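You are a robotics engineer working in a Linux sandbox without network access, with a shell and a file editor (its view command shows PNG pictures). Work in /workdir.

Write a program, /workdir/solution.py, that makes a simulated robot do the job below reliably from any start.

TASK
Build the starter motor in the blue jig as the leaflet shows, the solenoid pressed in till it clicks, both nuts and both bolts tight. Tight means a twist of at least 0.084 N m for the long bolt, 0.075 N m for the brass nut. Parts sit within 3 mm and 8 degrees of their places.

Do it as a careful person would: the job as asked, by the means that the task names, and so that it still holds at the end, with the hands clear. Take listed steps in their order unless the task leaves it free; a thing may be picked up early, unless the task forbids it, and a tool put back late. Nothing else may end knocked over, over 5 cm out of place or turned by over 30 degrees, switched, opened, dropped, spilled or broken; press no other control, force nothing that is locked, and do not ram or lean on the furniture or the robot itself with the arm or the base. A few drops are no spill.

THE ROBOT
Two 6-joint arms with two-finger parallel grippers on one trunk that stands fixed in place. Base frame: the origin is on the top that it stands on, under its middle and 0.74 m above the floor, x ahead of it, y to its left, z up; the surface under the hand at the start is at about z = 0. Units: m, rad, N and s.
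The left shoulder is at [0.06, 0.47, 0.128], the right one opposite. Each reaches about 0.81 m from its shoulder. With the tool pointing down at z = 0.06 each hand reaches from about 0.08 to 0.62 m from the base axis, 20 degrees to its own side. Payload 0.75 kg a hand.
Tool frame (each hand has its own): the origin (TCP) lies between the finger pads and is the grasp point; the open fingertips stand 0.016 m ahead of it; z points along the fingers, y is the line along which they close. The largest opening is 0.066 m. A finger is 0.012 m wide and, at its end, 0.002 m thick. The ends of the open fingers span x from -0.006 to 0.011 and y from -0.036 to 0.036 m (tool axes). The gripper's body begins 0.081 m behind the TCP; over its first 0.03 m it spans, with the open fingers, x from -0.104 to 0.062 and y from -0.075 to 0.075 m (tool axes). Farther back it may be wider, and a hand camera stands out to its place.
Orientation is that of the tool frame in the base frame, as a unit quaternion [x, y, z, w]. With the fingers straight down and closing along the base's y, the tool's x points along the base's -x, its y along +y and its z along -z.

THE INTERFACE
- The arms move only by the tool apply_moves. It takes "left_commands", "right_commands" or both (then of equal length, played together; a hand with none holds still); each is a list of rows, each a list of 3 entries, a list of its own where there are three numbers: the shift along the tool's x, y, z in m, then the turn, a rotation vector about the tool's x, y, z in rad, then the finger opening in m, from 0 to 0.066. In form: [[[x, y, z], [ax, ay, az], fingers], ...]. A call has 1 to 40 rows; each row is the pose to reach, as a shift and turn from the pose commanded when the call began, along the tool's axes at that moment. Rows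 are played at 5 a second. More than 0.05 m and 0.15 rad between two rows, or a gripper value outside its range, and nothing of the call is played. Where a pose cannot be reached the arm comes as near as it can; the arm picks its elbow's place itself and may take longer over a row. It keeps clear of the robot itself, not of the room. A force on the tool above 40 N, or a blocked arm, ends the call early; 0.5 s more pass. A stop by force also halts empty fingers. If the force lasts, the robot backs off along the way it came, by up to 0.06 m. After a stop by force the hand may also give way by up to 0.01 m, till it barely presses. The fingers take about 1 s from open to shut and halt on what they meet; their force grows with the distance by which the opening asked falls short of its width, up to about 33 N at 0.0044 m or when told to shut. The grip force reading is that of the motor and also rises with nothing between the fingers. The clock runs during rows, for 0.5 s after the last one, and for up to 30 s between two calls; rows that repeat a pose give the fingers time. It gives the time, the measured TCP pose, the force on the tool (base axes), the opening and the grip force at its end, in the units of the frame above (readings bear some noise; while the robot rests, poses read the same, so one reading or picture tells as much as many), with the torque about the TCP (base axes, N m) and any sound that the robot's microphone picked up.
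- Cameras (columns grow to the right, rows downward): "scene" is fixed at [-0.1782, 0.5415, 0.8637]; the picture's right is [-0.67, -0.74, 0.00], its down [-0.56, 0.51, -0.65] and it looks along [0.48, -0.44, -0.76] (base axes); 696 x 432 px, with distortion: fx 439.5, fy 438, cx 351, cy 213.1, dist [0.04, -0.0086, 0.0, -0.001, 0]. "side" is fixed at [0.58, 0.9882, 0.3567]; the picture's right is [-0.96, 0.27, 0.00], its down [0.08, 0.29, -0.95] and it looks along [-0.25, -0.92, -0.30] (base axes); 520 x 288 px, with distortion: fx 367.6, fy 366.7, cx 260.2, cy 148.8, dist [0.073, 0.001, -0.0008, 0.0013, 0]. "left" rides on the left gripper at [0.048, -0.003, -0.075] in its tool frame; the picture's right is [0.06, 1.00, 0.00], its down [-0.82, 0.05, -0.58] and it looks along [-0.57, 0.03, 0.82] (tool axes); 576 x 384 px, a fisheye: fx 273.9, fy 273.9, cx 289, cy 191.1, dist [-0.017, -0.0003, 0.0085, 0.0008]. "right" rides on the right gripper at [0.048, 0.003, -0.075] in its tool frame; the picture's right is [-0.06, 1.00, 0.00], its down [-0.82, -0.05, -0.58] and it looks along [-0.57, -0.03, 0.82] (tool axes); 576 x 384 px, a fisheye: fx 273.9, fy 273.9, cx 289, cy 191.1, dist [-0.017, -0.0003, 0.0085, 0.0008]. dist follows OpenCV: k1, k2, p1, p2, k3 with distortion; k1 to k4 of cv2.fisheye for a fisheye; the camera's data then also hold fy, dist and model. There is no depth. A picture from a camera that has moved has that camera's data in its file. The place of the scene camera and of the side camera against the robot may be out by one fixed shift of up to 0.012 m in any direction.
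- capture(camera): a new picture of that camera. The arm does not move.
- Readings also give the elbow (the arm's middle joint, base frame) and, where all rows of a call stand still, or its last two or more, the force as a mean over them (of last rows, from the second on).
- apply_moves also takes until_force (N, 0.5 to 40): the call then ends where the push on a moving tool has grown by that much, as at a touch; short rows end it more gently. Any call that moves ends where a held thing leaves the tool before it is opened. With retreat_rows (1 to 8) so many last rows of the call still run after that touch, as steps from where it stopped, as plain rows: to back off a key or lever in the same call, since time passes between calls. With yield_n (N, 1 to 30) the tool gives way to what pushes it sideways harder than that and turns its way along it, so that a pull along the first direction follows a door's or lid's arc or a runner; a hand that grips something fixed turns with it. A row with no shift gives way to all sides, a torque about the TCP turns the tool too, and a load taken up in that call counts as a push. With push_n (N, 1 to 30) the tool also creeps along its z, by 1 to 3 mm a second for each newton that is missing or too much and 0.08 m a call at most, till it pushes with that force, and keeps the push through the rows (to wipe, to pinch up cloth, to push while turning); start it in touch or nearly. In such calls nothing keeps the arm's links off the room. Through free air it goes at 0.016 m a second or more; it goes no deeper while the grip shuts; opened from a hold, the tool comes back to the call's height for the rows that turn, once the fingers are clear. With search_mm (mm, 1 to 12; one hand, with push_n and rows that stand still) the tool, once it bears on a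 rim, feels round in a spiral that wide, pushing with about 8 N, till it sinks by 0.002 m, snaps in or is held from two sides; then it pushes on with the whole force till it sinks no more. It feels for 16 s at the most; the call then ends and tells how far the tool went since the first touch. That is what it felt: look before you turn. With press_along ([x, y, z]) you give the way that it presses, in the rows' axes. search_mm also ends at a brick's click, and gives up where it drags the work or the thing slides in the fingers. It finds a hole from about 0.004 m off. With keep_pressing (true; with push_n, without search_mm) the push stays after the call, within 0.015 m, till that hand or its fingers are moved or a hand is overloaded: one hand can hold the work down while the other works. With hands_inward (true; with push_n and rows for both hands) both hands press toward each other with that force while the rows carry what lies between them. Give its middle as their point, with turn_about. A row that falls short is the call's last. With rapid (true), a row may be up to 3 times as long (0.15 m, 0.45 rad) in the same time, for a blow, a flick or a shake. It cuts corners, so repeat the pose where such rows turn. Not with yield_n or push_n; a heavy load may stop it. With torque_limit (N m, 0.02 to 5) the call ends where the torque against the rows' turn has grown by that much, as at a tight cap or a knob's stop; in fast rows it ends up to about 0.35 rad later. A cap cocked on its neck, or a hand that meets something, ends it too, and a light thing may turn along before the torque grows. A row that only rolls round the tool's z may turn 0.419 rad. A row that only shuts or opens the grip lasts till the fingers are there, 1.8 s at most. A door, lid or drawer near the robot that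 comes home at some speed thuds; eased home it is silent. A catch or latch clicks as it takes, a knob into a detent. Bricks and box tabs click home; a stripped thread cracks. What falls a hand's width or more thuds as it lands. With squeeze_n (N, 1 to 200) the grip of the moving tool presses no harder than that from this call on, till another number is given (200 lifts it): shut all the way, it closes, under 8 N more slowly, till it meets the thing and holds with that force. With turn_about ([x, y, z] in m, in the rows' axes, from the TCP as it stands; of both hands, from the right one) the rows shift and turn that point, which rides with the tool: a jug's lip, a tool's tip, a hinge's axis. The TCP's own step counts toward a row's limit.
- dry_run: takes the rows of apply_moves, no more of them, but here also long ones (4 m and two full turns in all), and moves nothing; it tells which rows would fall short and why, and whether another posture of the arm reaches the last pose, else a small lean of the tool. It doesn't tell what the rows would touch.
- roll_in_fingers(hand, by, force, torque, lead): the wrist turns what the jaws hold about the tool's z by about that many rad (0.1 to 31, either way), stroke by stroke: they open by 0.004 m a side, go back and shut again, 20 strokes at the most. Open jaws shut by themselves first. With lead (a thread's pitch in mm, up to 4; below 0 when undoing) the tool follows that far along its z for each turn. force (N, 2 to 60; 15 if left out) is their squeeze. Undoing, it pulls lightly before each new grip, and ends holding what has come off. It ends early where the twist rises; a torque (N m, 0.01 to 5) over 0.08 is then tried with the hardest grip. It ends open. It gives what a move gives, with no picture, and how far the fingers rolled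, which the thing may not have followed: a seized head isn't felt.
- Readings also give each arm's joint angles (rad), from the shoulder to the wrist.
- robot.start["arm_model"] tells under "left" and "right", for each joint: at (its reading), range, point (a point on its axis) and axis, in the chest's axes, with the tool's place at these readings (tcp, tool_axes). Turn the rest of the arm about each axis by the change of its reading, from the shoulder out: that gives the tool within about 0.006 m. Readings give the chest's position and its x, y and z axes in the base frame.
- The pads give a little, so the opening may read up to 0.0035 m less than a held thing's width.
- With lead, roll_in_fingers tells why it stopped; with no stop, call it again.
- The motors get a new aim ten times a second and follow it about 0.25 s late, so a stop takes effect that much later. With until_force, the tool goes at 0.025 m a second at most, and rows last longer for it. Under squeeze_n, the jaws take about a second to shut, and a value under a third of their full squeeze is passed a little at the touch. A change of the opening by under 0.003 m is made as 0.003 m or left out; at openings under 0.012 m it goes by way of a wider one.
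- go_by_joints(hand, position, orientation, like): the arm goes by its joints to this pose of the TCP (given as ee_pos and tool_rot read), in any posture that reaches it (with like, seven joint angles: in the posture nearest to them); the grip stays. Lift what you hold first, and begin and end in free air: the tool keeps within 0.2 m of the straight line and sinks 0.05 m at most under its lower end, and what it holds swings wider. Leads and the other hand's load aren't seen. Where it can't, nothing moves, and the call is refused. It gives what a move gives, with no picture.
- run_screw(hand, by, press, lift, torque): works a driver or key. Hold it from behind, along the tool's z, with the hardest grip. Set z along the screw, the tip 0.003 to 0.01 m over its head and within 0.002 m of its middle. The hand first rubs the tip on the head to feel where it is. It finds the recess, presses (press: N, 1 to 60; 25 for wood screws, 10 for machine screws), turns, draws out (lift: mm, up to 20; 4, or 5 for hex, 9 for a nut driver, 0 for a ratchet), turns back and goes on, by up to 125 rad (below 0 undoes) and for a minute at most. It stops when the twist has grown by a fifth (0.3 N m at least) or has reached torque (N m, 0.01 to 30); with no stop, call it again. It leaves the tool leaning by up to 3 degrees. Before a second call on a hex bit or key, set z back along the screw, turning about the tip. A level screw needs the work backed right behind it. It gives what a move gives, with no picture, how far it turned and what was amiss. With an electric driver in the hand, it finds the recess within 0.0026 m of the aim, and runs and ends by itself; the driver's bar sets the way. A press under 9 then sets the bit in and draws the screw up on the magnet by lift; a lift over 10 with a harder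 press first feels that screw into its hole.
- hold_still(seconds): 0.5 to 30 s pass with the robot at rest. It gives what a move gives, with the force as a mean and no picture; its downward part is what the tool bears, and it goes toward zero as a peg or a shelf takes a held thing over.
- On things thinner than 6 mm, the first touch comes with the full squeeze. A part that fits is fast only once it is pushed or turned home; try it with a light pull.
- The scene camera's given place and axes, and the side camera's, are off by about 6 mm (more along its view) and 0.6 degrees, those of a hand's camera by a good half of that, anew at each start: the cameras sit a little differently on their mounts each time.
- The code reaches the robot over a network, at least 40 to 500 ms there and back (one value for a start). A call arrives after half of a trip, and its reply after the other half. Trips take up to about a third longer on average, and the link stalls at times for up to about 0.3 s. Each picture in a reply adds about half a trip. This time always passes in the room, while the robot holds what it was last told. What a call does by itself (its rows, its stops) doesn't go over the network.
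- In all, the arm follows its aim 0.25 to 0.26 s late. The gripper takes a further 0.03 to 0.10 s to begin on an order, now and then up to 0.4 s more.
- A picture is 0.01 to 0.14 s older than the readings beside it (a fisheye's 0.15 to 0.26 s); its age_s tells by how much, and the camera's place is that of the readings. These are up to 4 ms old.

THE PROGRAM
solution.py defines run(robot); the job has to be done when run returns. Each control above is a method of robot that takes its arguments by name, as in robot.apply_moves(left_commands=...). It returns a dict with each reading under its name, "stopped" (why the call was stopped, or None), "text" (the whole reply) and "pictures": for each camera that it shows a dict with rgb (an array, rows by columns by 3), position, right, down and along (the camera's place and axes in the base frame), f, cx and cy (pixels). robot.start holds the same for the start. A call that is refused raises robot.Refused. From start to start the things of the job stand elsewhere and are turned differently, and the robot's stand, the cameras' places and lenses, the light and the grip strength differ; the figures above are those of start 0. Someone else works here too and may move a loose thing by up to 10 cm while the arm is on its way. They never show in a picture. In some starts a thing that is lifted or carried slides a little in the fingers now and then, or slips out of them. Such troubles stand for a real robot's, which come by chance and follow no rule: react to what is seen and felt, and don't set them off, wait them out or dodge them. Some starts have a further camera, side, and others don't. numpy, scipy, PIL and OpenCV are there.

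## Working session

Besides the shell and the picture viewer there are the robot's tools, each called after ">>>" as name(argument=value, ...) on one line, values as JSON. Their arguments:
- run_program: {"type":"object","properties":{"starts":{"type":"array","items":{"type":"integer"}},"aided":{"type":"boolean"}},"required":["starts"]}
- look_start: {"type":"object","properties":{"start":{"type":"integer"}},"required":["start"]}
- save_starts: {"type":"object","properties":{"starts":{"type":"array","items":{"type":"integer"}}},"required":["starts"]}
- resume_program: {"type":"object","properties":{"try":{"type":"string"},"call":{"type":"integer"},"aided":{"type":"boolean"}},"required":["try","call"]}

Start 0 reads:
time: 0.0
left_ee_pos: [0.3863, 0.2803, 0.2355]
left_tool_rot: [0.001, 1.0, 0.005, -0.006]
left_wrist_force: [0.5, -0.1, 0.0]
left_torque: [-0.01, -0.01, 0.03]
left_finger_gap: 0.066
left_grip_force: 0.1
left_joint angles: [0.527, 0.072, 0.0, 1.459, 0.0, 1.627, 0.524]
left_elbow: [0.1299, 0.4289, 0.423]
right_ee_pos: [0.3505, -0.0439, 0.2339]
right_tool_rot: [-0.003, 1.0, -0.007, -0.005]
right_wrist_force: [1.6, 1.5, 1.2]
right_torque: [-0.08, 0.01, -0.01]
right_finger_gap: 0.066
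right_grip_force: 0.1
right_joint angles: [0.972, 0.737, 0.0, 0.41, 0.002, 2.012, 0.967]
right_elbow: [0.198, -0.2669, 0.31]
chest position: [-0.0001, 0.0, 0.1279]
chest axes: [[1.0, 0.0, 0.0], [0.0, 1.0, 0.0], [0.0, 0.0, 1.0]]
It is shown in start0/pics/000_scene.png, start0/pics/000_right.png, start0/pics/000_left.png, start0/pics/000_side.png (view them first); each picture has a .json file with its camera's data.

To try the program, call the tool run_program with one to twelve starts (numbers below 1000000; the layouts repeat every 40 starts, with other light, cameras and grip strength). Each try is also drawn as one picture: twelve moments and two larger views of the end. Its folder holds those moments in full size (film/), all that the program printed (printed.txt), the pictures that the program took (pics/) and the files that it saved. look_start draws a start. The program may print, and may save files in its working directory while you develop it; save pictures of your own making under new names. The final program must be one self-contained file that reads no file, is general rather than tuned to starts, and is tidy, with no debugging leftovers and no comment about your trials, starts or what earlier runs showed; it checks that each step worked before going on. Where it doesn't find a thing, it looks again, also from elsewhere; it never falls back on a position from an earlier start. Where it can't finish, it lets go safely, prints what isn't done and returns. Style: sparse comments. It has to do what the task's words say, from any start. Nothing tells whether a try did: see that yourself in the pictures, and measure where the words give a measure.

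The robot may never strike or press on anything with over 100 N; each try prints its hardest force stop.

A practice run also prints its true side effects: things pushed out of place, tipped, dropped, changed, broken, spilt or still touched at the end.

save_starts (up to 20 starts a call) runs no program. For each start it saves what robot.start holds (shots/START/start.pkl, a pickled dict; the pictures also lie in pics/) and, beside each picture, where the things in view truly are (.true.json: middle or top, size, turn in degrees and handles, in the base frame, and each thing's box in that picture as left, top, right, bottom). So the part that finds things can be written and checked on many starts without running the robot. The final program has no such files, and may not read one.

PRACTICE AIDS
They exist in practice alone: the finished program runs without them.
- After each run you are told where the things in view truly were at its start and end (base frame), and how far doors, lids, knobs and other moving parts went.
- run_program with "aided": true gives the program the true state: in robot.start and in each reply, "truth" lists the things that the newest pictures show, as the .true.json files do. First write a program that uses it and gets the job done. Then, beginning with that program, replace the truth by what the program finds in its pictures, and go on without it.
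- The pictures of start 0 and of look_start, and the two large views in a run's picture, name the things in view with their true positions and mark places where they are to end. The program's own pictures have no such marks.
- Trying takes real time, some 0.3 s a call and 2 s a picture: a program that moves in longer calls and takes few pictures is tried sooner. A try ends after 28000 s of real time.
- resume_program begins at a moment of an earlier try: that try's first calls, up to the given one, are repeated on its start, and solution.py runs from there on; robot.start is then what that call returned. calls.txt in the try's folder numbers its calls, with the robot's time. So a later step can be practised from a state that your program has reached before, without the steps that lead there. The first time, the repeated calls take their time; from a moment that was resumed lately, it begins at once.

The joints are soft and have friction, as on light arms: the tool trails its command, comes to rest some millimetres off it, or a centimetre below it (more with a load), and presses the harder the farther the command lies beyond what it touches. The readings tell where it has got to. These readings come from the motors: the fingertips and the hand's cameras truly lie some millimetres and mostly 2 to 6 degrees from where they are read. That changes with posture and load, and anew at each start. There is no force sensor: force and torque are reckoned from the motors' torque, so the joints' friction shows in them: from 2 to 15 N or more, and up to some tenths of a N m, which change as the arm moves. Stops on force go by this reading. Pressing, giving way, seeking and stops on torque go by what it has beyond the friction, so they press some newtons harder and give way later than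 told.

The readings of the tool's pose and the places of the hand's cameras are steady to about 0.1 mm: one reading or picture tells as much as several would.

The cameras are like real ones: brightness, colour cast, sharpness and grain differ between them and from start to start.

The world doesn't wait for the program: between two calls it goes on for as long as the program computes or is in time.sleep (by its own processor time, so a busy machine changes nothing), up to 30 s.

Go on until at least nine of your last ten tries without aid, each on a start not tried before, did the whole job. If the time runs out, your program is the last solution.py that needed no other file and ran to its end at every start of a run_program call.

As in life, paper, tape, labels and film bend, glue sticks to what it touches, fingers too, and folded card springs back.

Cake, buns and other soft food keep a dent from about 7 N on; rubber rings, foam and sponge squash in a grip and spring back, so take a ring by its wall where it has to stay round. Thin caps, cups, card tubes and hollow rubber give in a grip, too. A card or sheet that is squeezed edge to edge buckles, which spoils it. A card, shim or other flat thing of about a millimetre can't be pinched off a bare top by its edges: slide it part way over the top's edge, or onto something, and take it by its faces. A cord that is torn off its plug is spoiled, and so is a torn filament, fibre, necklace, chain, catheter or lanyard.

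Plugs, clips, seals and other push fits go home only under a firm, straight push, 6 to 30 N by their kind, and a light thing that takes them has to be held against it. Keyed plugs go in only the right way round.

```bash
cd /workdir; ls -laR . | head -50; for f in start0/pics/*.json; do echo $f; cat $f; echo; done; nproc; free -g; python3 -c "import cv2, scipy, numpy; print(cv2.__version__, scipy.__version__, numpy.__version__)"; pip list 2>/dev/null
```

```text
.:
total 16
drwxr-xr-x  4 agent agent 4096 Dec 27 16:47 .
drwxr-xr-x 22 root  root  4096 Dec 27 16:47 ..
drwxr-xr-x  2 agent agent 4096 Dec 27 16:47 pics
drwxr-xr-x  3 agent agent 4096 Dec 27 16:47 start0

./pics:
total 8
drwxr-xr-x 2 agent agent 4096 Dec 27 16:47 .
drwxr-xr-x 4 agent agent 4096 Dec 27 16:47 ..

./start0:
total 12
drwxr-xr-x 3 agent agent 4096 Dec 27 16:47 .
drwxr-xr-x 4 agent agent 4096 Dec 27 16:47 ..
drwxr-xr-x 2 agent agent 4096 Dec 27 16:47 pics

./start0/pics:
total 1352
drwxr-xr-x 2 agent agent   4096 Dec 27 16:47 .
drwxr-xr-x 3 agent agent   4096 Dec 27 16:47 ..
-rw-r--r-- 1 agent agent    273 Jan  1  1970 000_left.json
-rw-r--r-- 1 agent agent 291401 Jan  1  1970 000_left.png
-rw-r--r-- 1 agent agent    275 Jan  1  1970 000_right.json
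-rw-r--r-- 1 agent agent 348258 Jan  1  1970 000_right.png
-rw-r--r-- 1 agent agent    272 Jan  1  1970 000_scene.json
-rw-r--r-- 1 agent agent 477886 Jan  1  1970 000_scene.png
-rw-r--r-- 1 agent agent    271 Jan  1  1970 000_side.json
-rw-r--r-- 1 agent agent 231064 Jan  1  1970 000_side.png
start0/pics/000_left.json
{"position": [0.3395, 0.2765, 0.3103], "right": [-0.057, 0.9983, 0.0095], "down": [0.8237, 0.0416, 0.5654], "along": [0.5641, 0.0401, -0.8247], "f": 273.9, "cx": 289.0, "cy": 191.1, "fy": 273.9, "dist": [-0.017, -0.0003, 0.0085, 0.0008], "model": "fisheye", "age_s": 0.207}
start0/pics/000_right.json
{"position": [0.3033, -0.0404, 0.3088], "right": [0.0556, 0.9984, -0.0141], "down": [0.8225, -0.0378, 0.5675], "along": [0.566, -0.0432, -0.8233], "f": 273.9, "cx": 289.0, "cy": 191.1, "fy": 273.9, "dist": [-0.017, -0.0003, 0.0085, 0.0008], "model": "fisheye", "age_s": 0.18}
start0/pics/000_scene.json
{"position": [-0.1782, 0.5415, 0.8637], "right": [-0.6733, -0.7394, 0.0], "down": [-0.5642, 0.5137, -0.6464], "along": [0.4779, -0.4352, -0.763], "f": 439.5, "cx": 351.0, "cy": 213.1, "fy": 438.0, "dist": [0.04, -0.0086, 0.0, -0.001, 0], "model": "radial", "age_s": 0.098}
start0/pics/000_side.json
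{"position": [0.58, 0.9882, 0.3567], "right": [-0.9637, 0.267, 0.0], "down": [0.0806, 0.2909, -0.9534], "along": [-0.2546, -0.9187, -0.3018], "f": 367.6, "cx": 260.2, "cy": 148.8, "fy": 366.7, "dist": [0.073, 0.001, -0.0008, 0.0013, 0], "model": "radial", "age_s": 0.089}
2
               total        used        free      shared  buff/cache   available
Mem:               3           0           3           0           0           3
Swap:              0           0           0
4.12.0 1.16.1 2.3.5
```

View /workdir/start0/pics/000_scene.png

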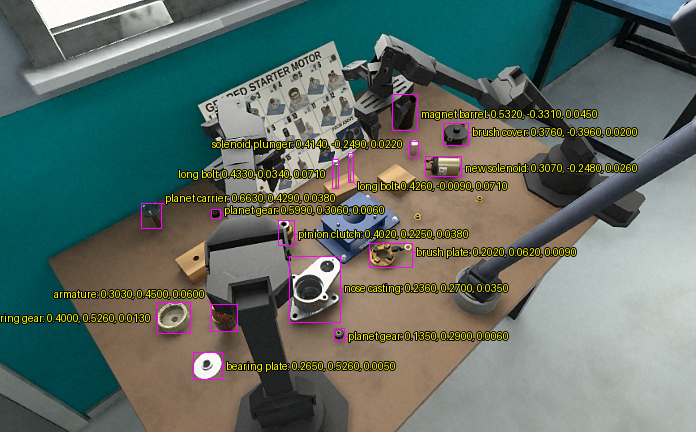

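View /workdir/start0/pics/000_right.png

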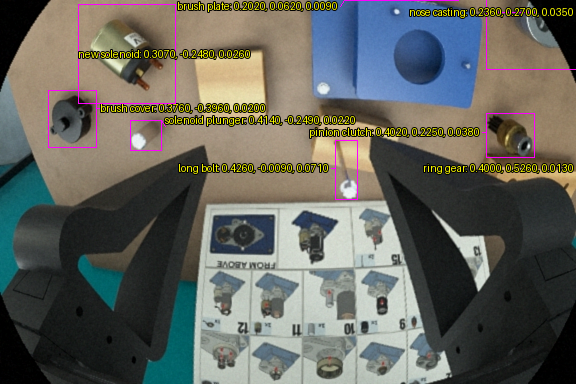

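View /workdir/start0/pics/000_left.png

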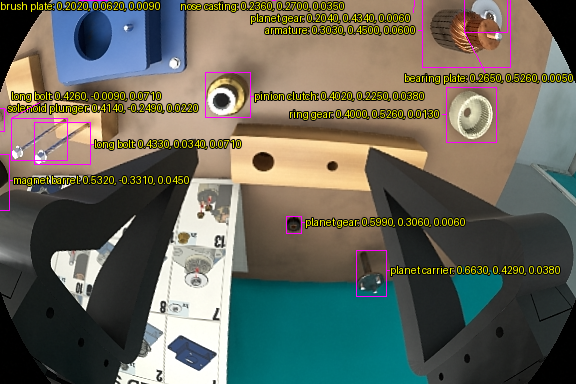

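View /workdir/start0/pics/000_side.png

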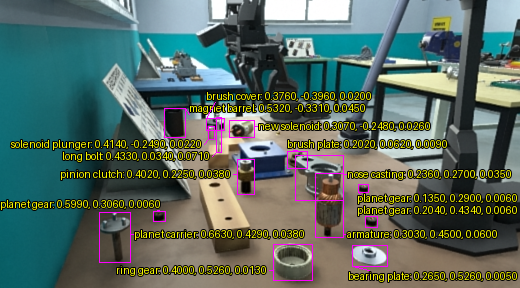

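>>> save_starts(starts=[0,1,2,3,4,5,6,7,8,9,10,11,12,13,14,15,16,17,18,19])

```text
shots/0: start.pkl, pics/000_scene.true.json, pics/000_right.true.json, pics/000_left.true.json, pics/000_side.true.json
shots/1: start.pkl, pics/000_scene.true.json, pics/000_right.true.json, pics/000_left.true.json, pics/000_side.true.json
shots/2: start.pkl, pics/000_scene.true.json, pics/000_right.true.json, pics/000_left.true.json, pics/000_side.true.json
shots/3: start.pkl, pics/000_scene.true.json, pics/000_right.true.json, pics/000_left.true.json, pics/000_side.true.json
shots/4: start.pkl, pics/000_scene.true.json, pics/000_right.true.json, pics/000_left.true.json, pics/000_side.true.json
shots/5: start.pkl, pics/000_scene.true.json, pics/000_right.true.json, pics/000_left.true.json, pics/000_side.true.json
shots/6: start.pkl, pics/000_scene.true.json, pics/000_right.true.json, pics/000_left.true.json, pics/000_side.true.json
shots/7: start.pkl, pics/000_scene.true.json, pics/000_right.true.json, pics/000_left.true.json, pics/000_side.true.json
shots/8: start.pkl, pics/000_scene.true.json, pics/000_right.true.json, pics/000_left.true.json, pics/000_side.true.json
shots/9: start.pkl, pics/000_scene.true.json, pics/000_right.true.json, pics/000_left.true.json, pics/000_side.true.json
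shots/10: start.pkl, pics/000_scene.true.json, pics/000_right.true.json, pics/000_left.true.json, pics/000_side.true.json
shots/11: start.pkl, pics/000_scene.true.json, pics/000_right.true.json, pics/000_left.true.json, pics/000_side.true.json
shots/12: start.pkl, pics/000_scene.true.json, pics/000_right.true.json, pics/000_left.true.json, pics/000_side.true.json
shots/13: start.pkl, pics/000_scene.true.json, pics/000_right.true.json, pics/000_left.true.json, pics/000_side.true.json
shots/14: start.pkl, pics/000_scene.true.json, pics/000_right.true.json, pics/000_left.true.json, pics/000_side.true.json
shots/15: start.pkl, pics/000_scene.true.json, pics/000_right.true.json, pics/000_left.true.json, pics/000_side.true.json
shots/16: start.pkl, pics/000_scene.true.json, pics/000_right.true.json, pics/000_left.true.json, pics/000_side.true.json
shots/17: start.pkl, pics/000_scene.true.json, pics/000_right.true.json, pics/000_left.true.json, pics/000_side.true.json
shots/18: start.pkl, pics/000_scene.true.json, pics/000_right.true.json, pics/000_left.true.json, pics/000_side.true.json
shots/19: start.pkl, pics/000_scene.true.json, pics/000_right.true.json, pics/000_left.true.json, pics/000_side.true.json
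```

```bash
cd /workdir; ls -R shots/0; for f in shots/0/pics/*.true.json; do echo $f; cat $f; echo; done; python3 -c "
import pickle
s=pickle.load(open('shots/0/start.pkl','rb'))
for k,v in s.items():
    if k!='pictures': print(k, repr(v))
for k,v in s['pictures'].items():
    print(k,{a:(b if a!='rgb' else b.shape) for a,b in v.items()})
"
```

```text
shots/0:
pics
start.pkl

shots/0/pics:
000_left.json
000_left.png
000_left.true.json
000_right.json
000_right.png
000_right.true.json
000_scene.json
000_scene.png
000_scene.true.json
000_side.json
000_side.png
000_side.true.json
shots/0/pics/000_left.true.json
{"time_s": 0.0, "things": [{"name": "nose casting", "centre": [0.236, 0.27, 0.035], "size": [0.156, 0.104, 0.07], "yaw": -78.0, "tilt": 0, "foot_top_z": [0.0, 0.07], "box": [180, -116, 371, -13]}, {"name": "pinion clutch", "centre": [0.402, 0.225, 0.038], "size": [0.04, 0.04, 0.076], "yaw": -6.0, "tilt": 0, "foot_top_z": [0.0, 0.076], "box": [205, 72, 250, 117]}, {"name": "ring gear", "centre": [0.4, 0.526, 0.013], "size": [0.06, 0.06, 0.025], "yaw": 11.0, "tilt": 0, "foot_top_z": [0.0, 0.025], "box": [446, 87, 496, 142]}, {"name": "planet carrier", "centre": [0.663, 0.429, 0.038], "size": [0.043, 0.043, 0.076], "yaw": -55.0, "tilt": 0, "foot_top_z": [0.0, 0.077], "box": [356, 250, 386, 296]}, {"name": "planet gear", "centre": [0.599, 0.306, 0.006], "size": [0.018, 0.018, 0.012], "yaw": 108.0, "tilt": 0, "foot_top_z": [0.0, 0.012], "box": [286, 216, 301, 233]}, {"name": "planet gear", "centre": [0.135, 0.29, 0.006], "size": [0.018, 0.018, 0.012], "yaw": -6.0, "tilt": 0, "foot_top_z": [0.0, 0.012]}, {"name": "planet gear", "centre": [0.204, 0.434, 0.006], "size": [0.018, 0.018, 0.012], "yaw": 86.0, "tilt": 0, "foot_top_z": [0.0, 0.012], "box": [417, -66, 450, -36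]}, {"name": "bearing plate", "centre": [0.265, 0.526, 0.005], "size": [0.054, 0.054, 0.01], "yaw": -9.0, "tilt": 0, "foot_top_z": [0.0, 0.01], "box": [464, -11, 507, 32]}, {"name": "armature", "centre": [0.303, 0.45, 0.06], "size": [0.045, 0.045, 0.12], "yaw": -107.0, "tilt": 0, "foot_top_z": [0.0, 0.12], "box": [422, -4, 510, 67]}, {"name": "magnet barrel", "centre": [0.532, -0.331, 0.045], "size": [0.066, 0.066, 0.09], "yaw": -131.0, "tilt": 0, "foot_top_z": [0.0, 0.09], "box": [-21, 154, 9, 210]}, {"name": "solenoid plunger", "centre": [0.414, -0.249, 0.022], "size": [0.022, 0.022, 0.044], "yaw": 80.0, "tilt": 0, "foot_top_z": [0.0, 0.044], "box": [-17, 108, 4, 131]}, {"name": "brush plate", "centre": [0.202, 0.062, 0.009], "size": [0.108, 0.066, 0.031], "yaw": -123.0, "tilt": 8, "foot_top_z": [-0.014, 0.033], "box": [50, -94, 165, -1]}, {"name": "brush cover", "centre": [0.376, -0.396, 0.02], "size": [0.071, 0.099, 0.039], "yaw": -168.0, "tilt": 0, "foot_top_z": [0.0, 0.039]}, {"name": "new solenoid", "centre": [0.307, -0.248, 0.026], "size": [0.053, 0.053, 0.097], "yaw": 43.0, "tilt": 91, "foot_top_z": [-0.001, 0.054]}, {"name": "long bolt", "centre": [0.433, 0.034, 0.071], "size": [0.013, 0.013, 0.134], "yaw": -101.0, "tilt": 1, "foot_top_z": [0.004, 0.139], "box": [34, 122, 90, 164]}, {"name": "long bolt", "centre": [0.426, -0.009, 0.071], "size": [0.013, 0.013, 0.134], "yaw": -101.0, "tilt": 0, "foot_top_z": [0.004, 0.139], "box": [11, 118, 67, 160]}]}
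shots/0/pics/000_right.true.json
{"time_s": 0.0, "things": [{"name": "nose casting", "centre": [0.236, 0.27, 0.035], "size": [0.156, 0.104, 0.07], "yaw": -78.0, "tilt": 0, "foot_top_z": [0.0, 0.07], "box": [486, -45, 584, 69]}, {"name": "pinion clutch", "centre": [0.402, 0.225, 0.038], "size": [0.04, 0.04, 0.076], "yaw": -6.0, "tilt": 0, "foot_top_z": [0.0, 0.076], "box": [486, 113, 534, 157]}, {"name": "ring gear", "centre": [0.4, 0.526, 0.013], "size": [0.06, 0.06, 0.025], "yaw": 11.0, "tilt": 0, "foot_top_z": [0.0, 0.025], "box": [584, 124, 598, 159]}, {"name": "planet carrier", "centre": [0.663, 0.429, 0.038], "size": [0.043, 0.043, 0.076], "yaw": -55.0, "tilt": 0, "foot_top_z": [0.0, 0.077]}, {"name": "planet gear", "centre": [0.599, 0.306, 0.006], "size": [0.018, 0.018, 0.012], "yaw": 108.0, "tilt": 0, "foot_top_z": [0.0, 0.012]}, {"name": "planet gear", "centre": [0.135, 0.29, 0.006], "size": [0.018, 0.018, 0.012], "yaw": -6.0, "tilt": 0, "foot_top_z": [0.0, 0.012]}, {"name": "planet gear", "centre": [0.204, 0.434, 0.006], "size": [0.018, 0.018, 0.012], "yaw": 86.0, "tilt": 0, "foot_top_z": [0.0, 0.012]}, {"name": "bearing plate", "centre": [0.265, 0.526, 0.005], "size": [0.054, 0.054, 0.01], "yaw": -9.0, "tilt": 0, "foot_top_z": [0.0, 0.01]}, {"name": "armature", "centre": [0.303, 0.45, 0.06], "size": [0.045, 0.045, 0.12], "yaw": -107.0, "tilt": 0, "foot_top_z": [0.0, 0.12]}, {"name": "magnet barrel", "centre": [0.532, -0.331, 0.045], "size": [0.066, 0.066, 0.09], "yaw": -131.0, "tilt": 0, "foot_top_z": [0.0, 0.09]}, {"name": "solenoid plunger", "centre": [0.414, -0.249, 0.022], "size": [0.022, 0.022, 0.044], "yaw": 80.0, "tilt": 0, "foot_top_z": [0.0, 0.044], "box": [130, 120, 161, 150]}, {"name": "brush plate", "centre": [0.202, 0.062, 0.009], "size": [0.108, 0.066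, 0.031], "yaw": -123.0, "tilt": 8, "foot_top_z": [-0.014, 0.033], "box": [344, -79, 458, 0]}, {"name": "brush cover", "centre": [0.376, -0.396, 0.02], "size": [0.071, 0.099, 0.039], "yaw": -168.0, "tilt": 0, "foot_top_z": [0.0, 0.039], "box": [48, 90, 96, 147]}, {"name": "new solenoid", "centre": [0.307, -0.248, 0.026], "size": [0.053, 0.053, 0.097], "yaw": 43.0, "tilt": 91, "foot_top_z": [-0.001, 0.054], "box": [78, 4, 175, 103]}, {"name": "long bolt", "centre": [0.433, 0.034, 0.071], "size": [0.013, 0.013, 0.134], "yaw": -101.0, "tilt": 1, "foot_top_z": [0.004, 0.139]}, {"name": "long bolt", "centre": [0.426, -0.009, 0.071], "size": [0.013, 0.013, 0.134], "yaw": -101.0, "tilt": 0, "foot_top_z": [0.004, 0.139], "box": [335, 140, 357, 199]}]}
shots/0/pics/000_scene.true.json
{"time_s": 0.0, "things": [{"name": "nose casting", "centre": [0.236, 0.27, 0.035], "size": [0.156, 0.104, 0.07], "yaw": -78.0, "tilt": 0, "foot_top_z": [0.0, 0.07], "box": [289, 256, 340, 322]}, {"name": "pinion clutch", "centre": [0.402, 0.225, 0.038], "size": [0.04, 0.04, 0.076], "yaw": -6.0, "tilt": 0, "foot_top_z": [0.0, 0.076], "box": [278, 220, 294, 245]}, {"name": "ring gear", "centre": [0.4, 0.526, 0.013], "size": [0.06, 0.06, 0.025], "yaw": 11.0, "tilt": 0, "foot_top_z": [0.0, 0.025], "box": [157, 302, 190, 333]}, {"name": "planet carrier", "centre": [0.663, 0.429, 0.038], "size": [0.043, 0.043, 0.076], "yaw": -55.0, "tilt": 0, "foot_top_z": [0.0, 0.077], "box": [141, 203, 161, 228]}, {"name": "planet gear", "centre": [0.599, 0.306, 0.006], "size": [0.018, 0.018, 0.012], "yaw": 108.0, "tilt": 0, "foot_top_z": [0.0, 0.012], "box": [211, 209, 220, 218]}, {"name": "planet gear", "centre": [0.135, 0.29, 0.006], "size": [0.018, 0.018, 0.012], "yaw": -6.0, "tilt": 0, "foot_top_z": [0.0, 0.012],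 "box": [334, 328, 344, 340]}, {"name": "planet gear", "centre": [0.204, 0.434, 0.006], "size": [0.018, 0.018, 0.012], "yaw": 86.0, "tilt": 0, "foot_top_z": [0.0, 0.012]}, {"name": "bearing plate", "centre": [0.265, 0.526, 0.005], "size": [0.054, 0.054, 0.01], "yaw": -9.0, "tilt": 0, "foot_top_z": [0.0, 0.01], "box": [193, 352, 222, 379]}, {"name": "armature", "centre": [0.303, 0.45, 0.06], "size": [0.045, 0.045, 0.12], "yaw": -107.0, "tilt": 0, "foot_top_z": [0.0, 0.12], "box": [211, 304, 237, 331]}, {"name": "magnet barrel", "centre": [0.532, -0.331, 0.045], "size": [0.066, 0.066, 0.09], "yaw": -131.0, "tilt": 0, "foot_top_z": [0.0, 0.09], "box": [392, 94, 417, 130]}, {"name": "solenoid plunger", "centre": [0.414, -0.249, 0.022], "size": [0.022, 0.022, 0.044], "yaw": 80.0, "tilt": 0, "foot_top_z": [0.0, 0.044], "box": [409, 141, 418, 156]}, {"name": "brush plate", "centre": [0.202, 0.062, 0.009], "size": [0.108, 0.066, 0.031], "yaw": -123.0, "tilt": 8, "foot_top_z": [-0.014, 0.033], "box": [369, 243, 412, 267]}, {"name": "brush cover", "centre": [0.376, -0.396, 0.02], "size": [0.071, 0.099, 0.039], "yaw": -168.0, "tilt": 0, "foot_top_z": [0.0, 0.039], "box": [443, 123, 468, 145]}, {"name": "new solenoid", "centre": [0.307, -0.248, 0.026], "size": [0.053, 0.053, 0.097], "yaw": 43.0, "tilt": 91, "foot_top_z": [-0.001, 0.054], "box": [425, 156, 461, 176]}, {"name": "long bolt", "centre": [0.433, 0.034, 0.071], "size": [0.013, 0.013, 0.134], "yaw": -101.0, "tilt": 1, "foot_top_z": [0.004, 0.139], "box": [332, 159, 338, 188]}, {"name": "long bolt", "centre": [0.426, -0.009, 0.071], "size": [0.013, 0.013, 0.134], "yaw": -101.0, "tilt": 0, "foot_top_z": [0.004, 0.139], "box": [348, 153, 353, 182]}]}
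shots/0/pics/000_side.true.json
{"time_s": 0.0, "things": [{"name": "nose casting", "centre": [0.236, 0.27, 0.035], "size": [0.156, 0.104, 0.07], "yaw": -78.0, "tilt": 0, "foot_top_z": [0.0, 0.07], "box": [295, 155, 343, 200]}, {"name": "pinion clutch", "centre": [0.402, 0.225, 0.038], "size": [0.04, 0.04, 0.076], "yaw": -6.0, "tilt": 0, "foot_top_z": [0.0, 0.076], "box": [237, 159, 254, 194]}, {"name": "ring gear", "centre": [0.4, 0.526, 0.013], "size": [0.06, 0.06, 0.025], "yaw": 11.0, "tilt": 0, "foot_top_z": [0.0, 0.025], "box": [273, 244, 312, 280]}, {"name": "planet carrier", "centre": [0.663, 0.429, 0.038], "size": [0.043, 0.043, 0.076], "yaw": -55.0, "tilt": 0, "foot_top_z": [0.0, 0.077], "box": [99, 212, 130, 262]}, {"name": "planet gear", "centre": [0.599, 0.306, 0.006], "size": [0.018, 0.018, 0.012], "yaw": 108.0, "tilt": 0, "foot_top_z": [0.0, 0.012], "box": [153, 211, 165, 221]}, {"name": "planet gear", "centre": [0.135, 0.29, 0.006], "size": [0.018, 0.018, 0.012], "yaw": -6.0, "tilt": 0, "foot_top_z": [0.0, 0.012], "box": [358, 184, 368, 192]}, {"name": "planet gear", "centre": [0.204, 0.434, 0.006], "size": [0.018, 0.018, 0.012], "yaw": 86.0, "tilt": 0, "foot_top_z": [0.0, 0.012], "box": [365, 216, 377, 227]}, {"name": "bearing plate", "centre": [0.265, 0.526, 0.005], "size": [0.054, 0.054, 0.01], "yaw": -9.0, "tilt": 0, "foot_top_z": [0.0, 0.01], "box": [352, 245, 387, 266]}, {"name": "armature", "centre": [0.303, 0.45, 0.06], "size": [0.045, 0.045, 0.12], "yaw": -107.0, "tilt": 0, "foot_top_z": [0.0, 0.12], "box": [315, 173, 343, 237]}, {"name": "magnet barrel", "centre": [0.532, -0.331, 0.045], "size": [0.066, 0.066, 0.09], "yaw": -131.0, "tilt": 0, "foot_top_z": [0.0, 0.09], "box": [164, 108, 185, 137]}, {"name": "solenoid plunger", "centre": [0.414, -0.249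, 0.022], "size": [0.022, 0.022, 0.044], "yaw": 80.0, "tilt": 0, "foot_top_z": [0.0, 0.044], "box": [208, 126, 214, 139]}, {"name": "brush plate", "centre": [0.202, 0.062, 0.009], "size": [0.108, 0.066, 0.031], "yaw": -123.0, "tilt": 8, "foot_top_z": [-0.014, 0.033], "box": [287, 151, 307, 168]}, {"name": "brush cover", "centre": [0.376, -0.396, 0.02], "size": [0.071, 0.099, 0.039], "yaw": -168.0, "tilt": 0, "foot_top_z": [0.0, 0.039], "box": [206, 118, 224, 130]}, {"name": "new solenoid", "centre": [0.307, -0.248, 0.026], "size": [0.053, 0.053, 0.097], "yaw": 43.0, "tilt": 91, "foot_top_z": [-0.001, 0.054], "box": [229, 120, 254, 137]}, {"name": "long bolt", "centre": [0.433, 0.034, 0.071], "size": [0.013, 0.013, 0.134], "yaw": -101.0, "tilt": 1, "foot_top_z": [0.004, 0.139], "box": [216, 117, 221, 152]}, {"name": "long bolt", "centre": [0.426, -0.009, 0.071], "size": [0.013, 0.013, 0.134], "yaw": -101.0, "tilt": 0, "foot_top_z": [0.004, 0.139]}]}
stopped None
text 'time: 0.0\nleft_ee_pos: [0.3863, 0.2803, 0.2355]\nleft_tool_rot: [0.001, 1.0, 0.005, -0.006]\nleft_wrist_force: [0.5, -0.1, 0.0]\nleft_torque: [-0.01, -0.01, 0.03]\nleft_finger_gap: 0.066\nleft_grip_force: 0.1\nleft_joint angles: [0.527, 0.072, 0.0, 1.459, 0.0, 1.627, 0.524]\nleft_elbow: [0.1299, 0.4289, 0.423]\nright_ee_pos: [0.3505, -0.0439, 0.2339]\nright_tool_rot: [-0.003, 1.0, -0.007, -0.005]\nright_wrist_force: [1.6, 1.5, 1.2]\nright_torque: [-0.08, 0.01, -0.01]\nright_finger_gap: 0.066\nright_grip_force: 0.1\nright_joint angles: [0.972, 0.737, 0.0, 0.41, 0.002, 2.012, 0.967]\nright_elbow: [0.198, -0.2669, 0.31]\nchest position: [-0.0001, 0.0, 0.1279]\nchest axes: [[1.0, 0.0, 0.0], [0.0, 1.0, 0.0], [0.0, 0.0, 1.0]]'
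time 0.0
left_ee_pos [0.3863, 0.2803, 0.2355]
left_tool_rot [0.001, 1.0, 0.005, -0.006]
left_wrist_force [0.5, -0.1, 0.0]
left_torque [-0.01, -0.01, 0.03]
left_finger_gap 0.066
left_grip_force 0.1
left_joint angles [0.527, 0.072, 0.0, 1.459, 0.0, 1.627, 0.524]
left_elbow [0.1299, 0.4289, 0.423]
right_ee_pos [0.3505, -0.0439, 0.2339]
right_tool_rot [-0.003, 1.0, -0.007, -0.005]
right_wrist_force [1.6, 1.5, 1.2]
right_torque [-0.08, 0.01, -0.01]
right_finger_gap 0.066
right_grip_force 0.1
right_joint angles [0.972, 0.737, 0.0, 0.41, 0.002, 2.012, 0.967]
right_elbow [0.198, -0.2669, 0.31]
chest position [-0.0001, 0.0, 0.1279]
chest axes [[1.0, 0.0, 0.0], [0.0, 1.0, 0.0], [0.0, 0.0, 1.0]]
arm_model {'left': {'at': [0.52691, 0.07069, 0.0, 1.45962, -0.00087, 1.62665, 0.5236], 'range': [[-3.05433, 3.05433], [-1.81514, 1.22173], [0.0, 0.0], [0.03491, 3.10669], [-3.05433, 3.05433], [-1.8326, 2.19911], [-3.05433, 3.05433]], 'point': [[0.06, 0.47, -0.048], [0.06, 0.47, 0.0], [0.06, 0.47, 0.0], [0.1297, 0.4295, 0.2951], [0.3024, 0.329, 0.3032], [0.3888, 0.2787, 0.3072], [0.3874, 0.2796, 0.2025]], 'axis': [[0.0, 0.0, -1.0], [0.5028, 0.8644, 0.0], [0.0, 0.0, 0.0], [0.5028, 0.8644, 0.0], [-0.8637, 0.5024, -0.0405], [0.5028, 0.8644, 0.0008], [0.0129, -0.0085, 0.9999]], 'slides': [False, False, False, False, False, False, False], 'tcp': [0.3863, 0.2804, 0.1075], 'tool_axes': [[-0.9999, 0.0024, 0.0121], [0.0025, 1.0, 0.0084], [-0.0121, 0.0085, -0.9999]]}, 'right': {'at': [0.97232, 0.7367, 0.0, 0.4098, 0.00105, 2.01254, 0.96744], 'range': [[-3.05433, 3.05433], [-1.81514, 1.22173], [0.0, 0.0], [0.03491, 3.10669], [-3.05433, 3.05433], [-1.8326, 2.19911], [-3.05433, 3.05433]], 'point': [[0.06, -0.47, -0.048], [0.06, -0.47, 0.0], [0.06, -0.47, 0.0], [0.1984, -0.267, 0.1822], [0.3011, -0.1164,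 0.2645], [0.3525, -0.0412, 0.3057], [0.3513, -0.0426, 0.201]], 'axis': [[0.0, 0.0, 1.0], [-0.8262, 0.5634, 0.0], [0.0, 0.0, 0.0], [-0.8262, 0.5634, 0.0], [0.5135, 0.7529, 0.4116], [-0.8264, 0.5631, 0.0009], [-0.0107, -0.014, -0.9998]], 'slides': [False, False, False, False, False, False, False], 'tcp': [0.3504, -0.0439, 0.106], 'tool_axes': [[-0.9999, -0.0044, 0.0099], [-0.0045, 0.9999, -0.0139], [-0.0099, -0.014, -0.9999]]}}
scene {'position': array([-0.1782,  0.5415,  0.8637]), 'right': array([-0.6733, -0.7394,  0.    ]), 'down': array([-0.5642,  0.5137, -0.6464]), 'along': array([ 0.4779, -0.4352, -0.763 ]), 'f': 439.5, 'cx': 351.0, 'cy': 213.1, 'fy': 438.0, 'dist': array([ 0.04  , -0.0086,  0.    , -0.001 ,  0.    ]), 'model': 'radial', 'age_s': 0.098, 'rgb': (432, 696, 3)}
right {'position': array([ 0.3033, -0.0404,  0.3088]), 'right': array([ 0.0556,  0.9984, -0.0141]), 'down': array([ 0.8225, -0.0378,  0.5675]), 'along': array([ 0.566 , -0.0432, -0.8233]), 'f': 273.9, 'cx': 289.0, 'cy': 191.1, 'fy': 273.9, 'dist': array([-0.017 , -0.0003,  0.0085,  0.0008]), 'model': 'fisheye', 'age_s': 0.18, 'rgb': (384, 576, 3)}
left {'position': array([0.3395, 0.2765, 0.3103]), 'right': array([-0.057 ,  0.9983,  0.0095]), 'down': array([0.8237, 0.0416, 0.5654]), 'along': array([ 0.5641,  0.0401, -0.8247]), 'f': 273.9, 'cx': 289.0, 'cy': 191.1, 'fy': 273.9, 'dist': array([-0.017 , -0.0003,  0.0085,  0.0008]), 'model': 'fisheye', 'age_s': 0.207, 'rgb': (384, 576, 3)}
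side {'position': array([0.58  , 0.9882, 0.3567]), 'right': array([-0.9637,  0.267 ,  0.    ]), 'down': array([ 0.0806,  0.2909, -0.9534]), 'along': array([-0.2546, -0.9187, -0.3018]), 'f': 367.6, 'cx': 260.2, 'cy': 148.8, 'fy': 366.7, 'dist': array([ 0.073 ,  0.001 , -0.0008,  0.0013,  0.    ]), 'model': 'radial', 'age_s': 0.089, 'rgb': (288, 520, 3)}
```

>>> save_starts(starts=[20,21,22,23,24,25,26,27,28,29,30,31,32,33,34,35,36,37,38,39])

```text
shots/20: start.pkl, pics/000_scene.true.json, pics/000_right.true.json, pics/000_left.true.json, pics/000_side.true.json
shots/21: start.pkl, pics/000_scene.true.json, pics/000_right.true.json, pics/000_left.true.json, pics/000_side.true.json
shots/22: start.pkl, pics/000_scene.true.json, pics/000_right.true.json, pics/000_left.true.json, pics/000_side.true.json
shots/23: start.pkl, pics/000_scene.true.json, pics/000_right.true.json, pics/000_left.true.json, pics/000_side.true.json
shots/24: start.pkl, pics/000_scene.true.json, pics/000_right.true.json, pics/000_left.true.json, pics/000_side.true.json
shots/25: start.pkl, pics/000_scene.true.json, pics/000_right.true.json, pics/000_left.true.json, pics/000_side.true.json
shots/26: start.pkl, pics/000_scene.true.json, pics/000_right.true.json, pics/000_left.true.json, pics/000_side.true.json
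shots/27: start.pkl, pics/000_scene.true.json, pics/000_right.true.json, pics/000_left.true.json, pics/000_side.true.json
shots/28: start.pkl, pics/000_scene.true.json, pics/000_right.true.json, pics/000_left.true.json, pics/000_side.true.json
shots/29: start.pkl, pics/000_scene.true.json, pics/000_right.true.json, pics/000_left.true.json, pics/000_side.true.json
shots/30: start.pkl, pics/000_scene.true.json, pics/000_right.true.json, pics/000_left.true.json, pics/000_side.true.json
shots/31: start.pkl, pics/000_scene.true.json, pics/000_right.true.json, pics/000_left.true.json, pics/000_side.true.json
shots/32: start.pkl, pics/000_scene.true.json, pics/000_right.true.json, pics/000_left.true.json, pics/000_side.true.json
shots/33: start.pkl, pics/000_scene.true.json, pics/000_right.true.json, pics/000_left.true.json, pics/000_side.true.json
shots/34: start.pkl, pics/000_scene.true.json, pics/000_right.true.json, pics/000_left.true.json, pics/000_side.true.json
shots/35: start.pkl, pics/000_scene.true.json, pics/000_right.true.json, pics/000_left.true.json, pics/000_side.true.json
shots/36: start.pkl, pics/000_scene.true.json, pics/000_right.true.json, pics/000_left.true.json, pics/000_side.true.json
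shots/37: start.pkl, pics/000_scene.true.json, pics/000_right.true.json, pics/000_left.true.json, pics/000_side.true.json
shots/38: start.pkl, pics/000_scene.true.json, pics/000_right.true.json, pics/000_left.true.json, pics/000_side.true.json
shots/39: start.pkl, pics/000_scene.true.json, pics/000_right.true.json, pics/000_left.true.json, pics/000_side.true.json
```

```bash
cd /workdir; mkdir -p tmp; python3 -c "
import cv2,pickle,numpy as np
for s in [0,1,2,3]:
    d=pickle.load(open(f'shots/{s}/start.pkl','rb'))
    im=d['pictures']['scene']['rgb'][:,:,::-1]
    cv2.imwrite(f'tmp/scene{s}.png',cv2.resize(im,None,fx=2,fy=2,interpolation=cv2.INTER_CUBIC))
"
```

```text
(no output)
```

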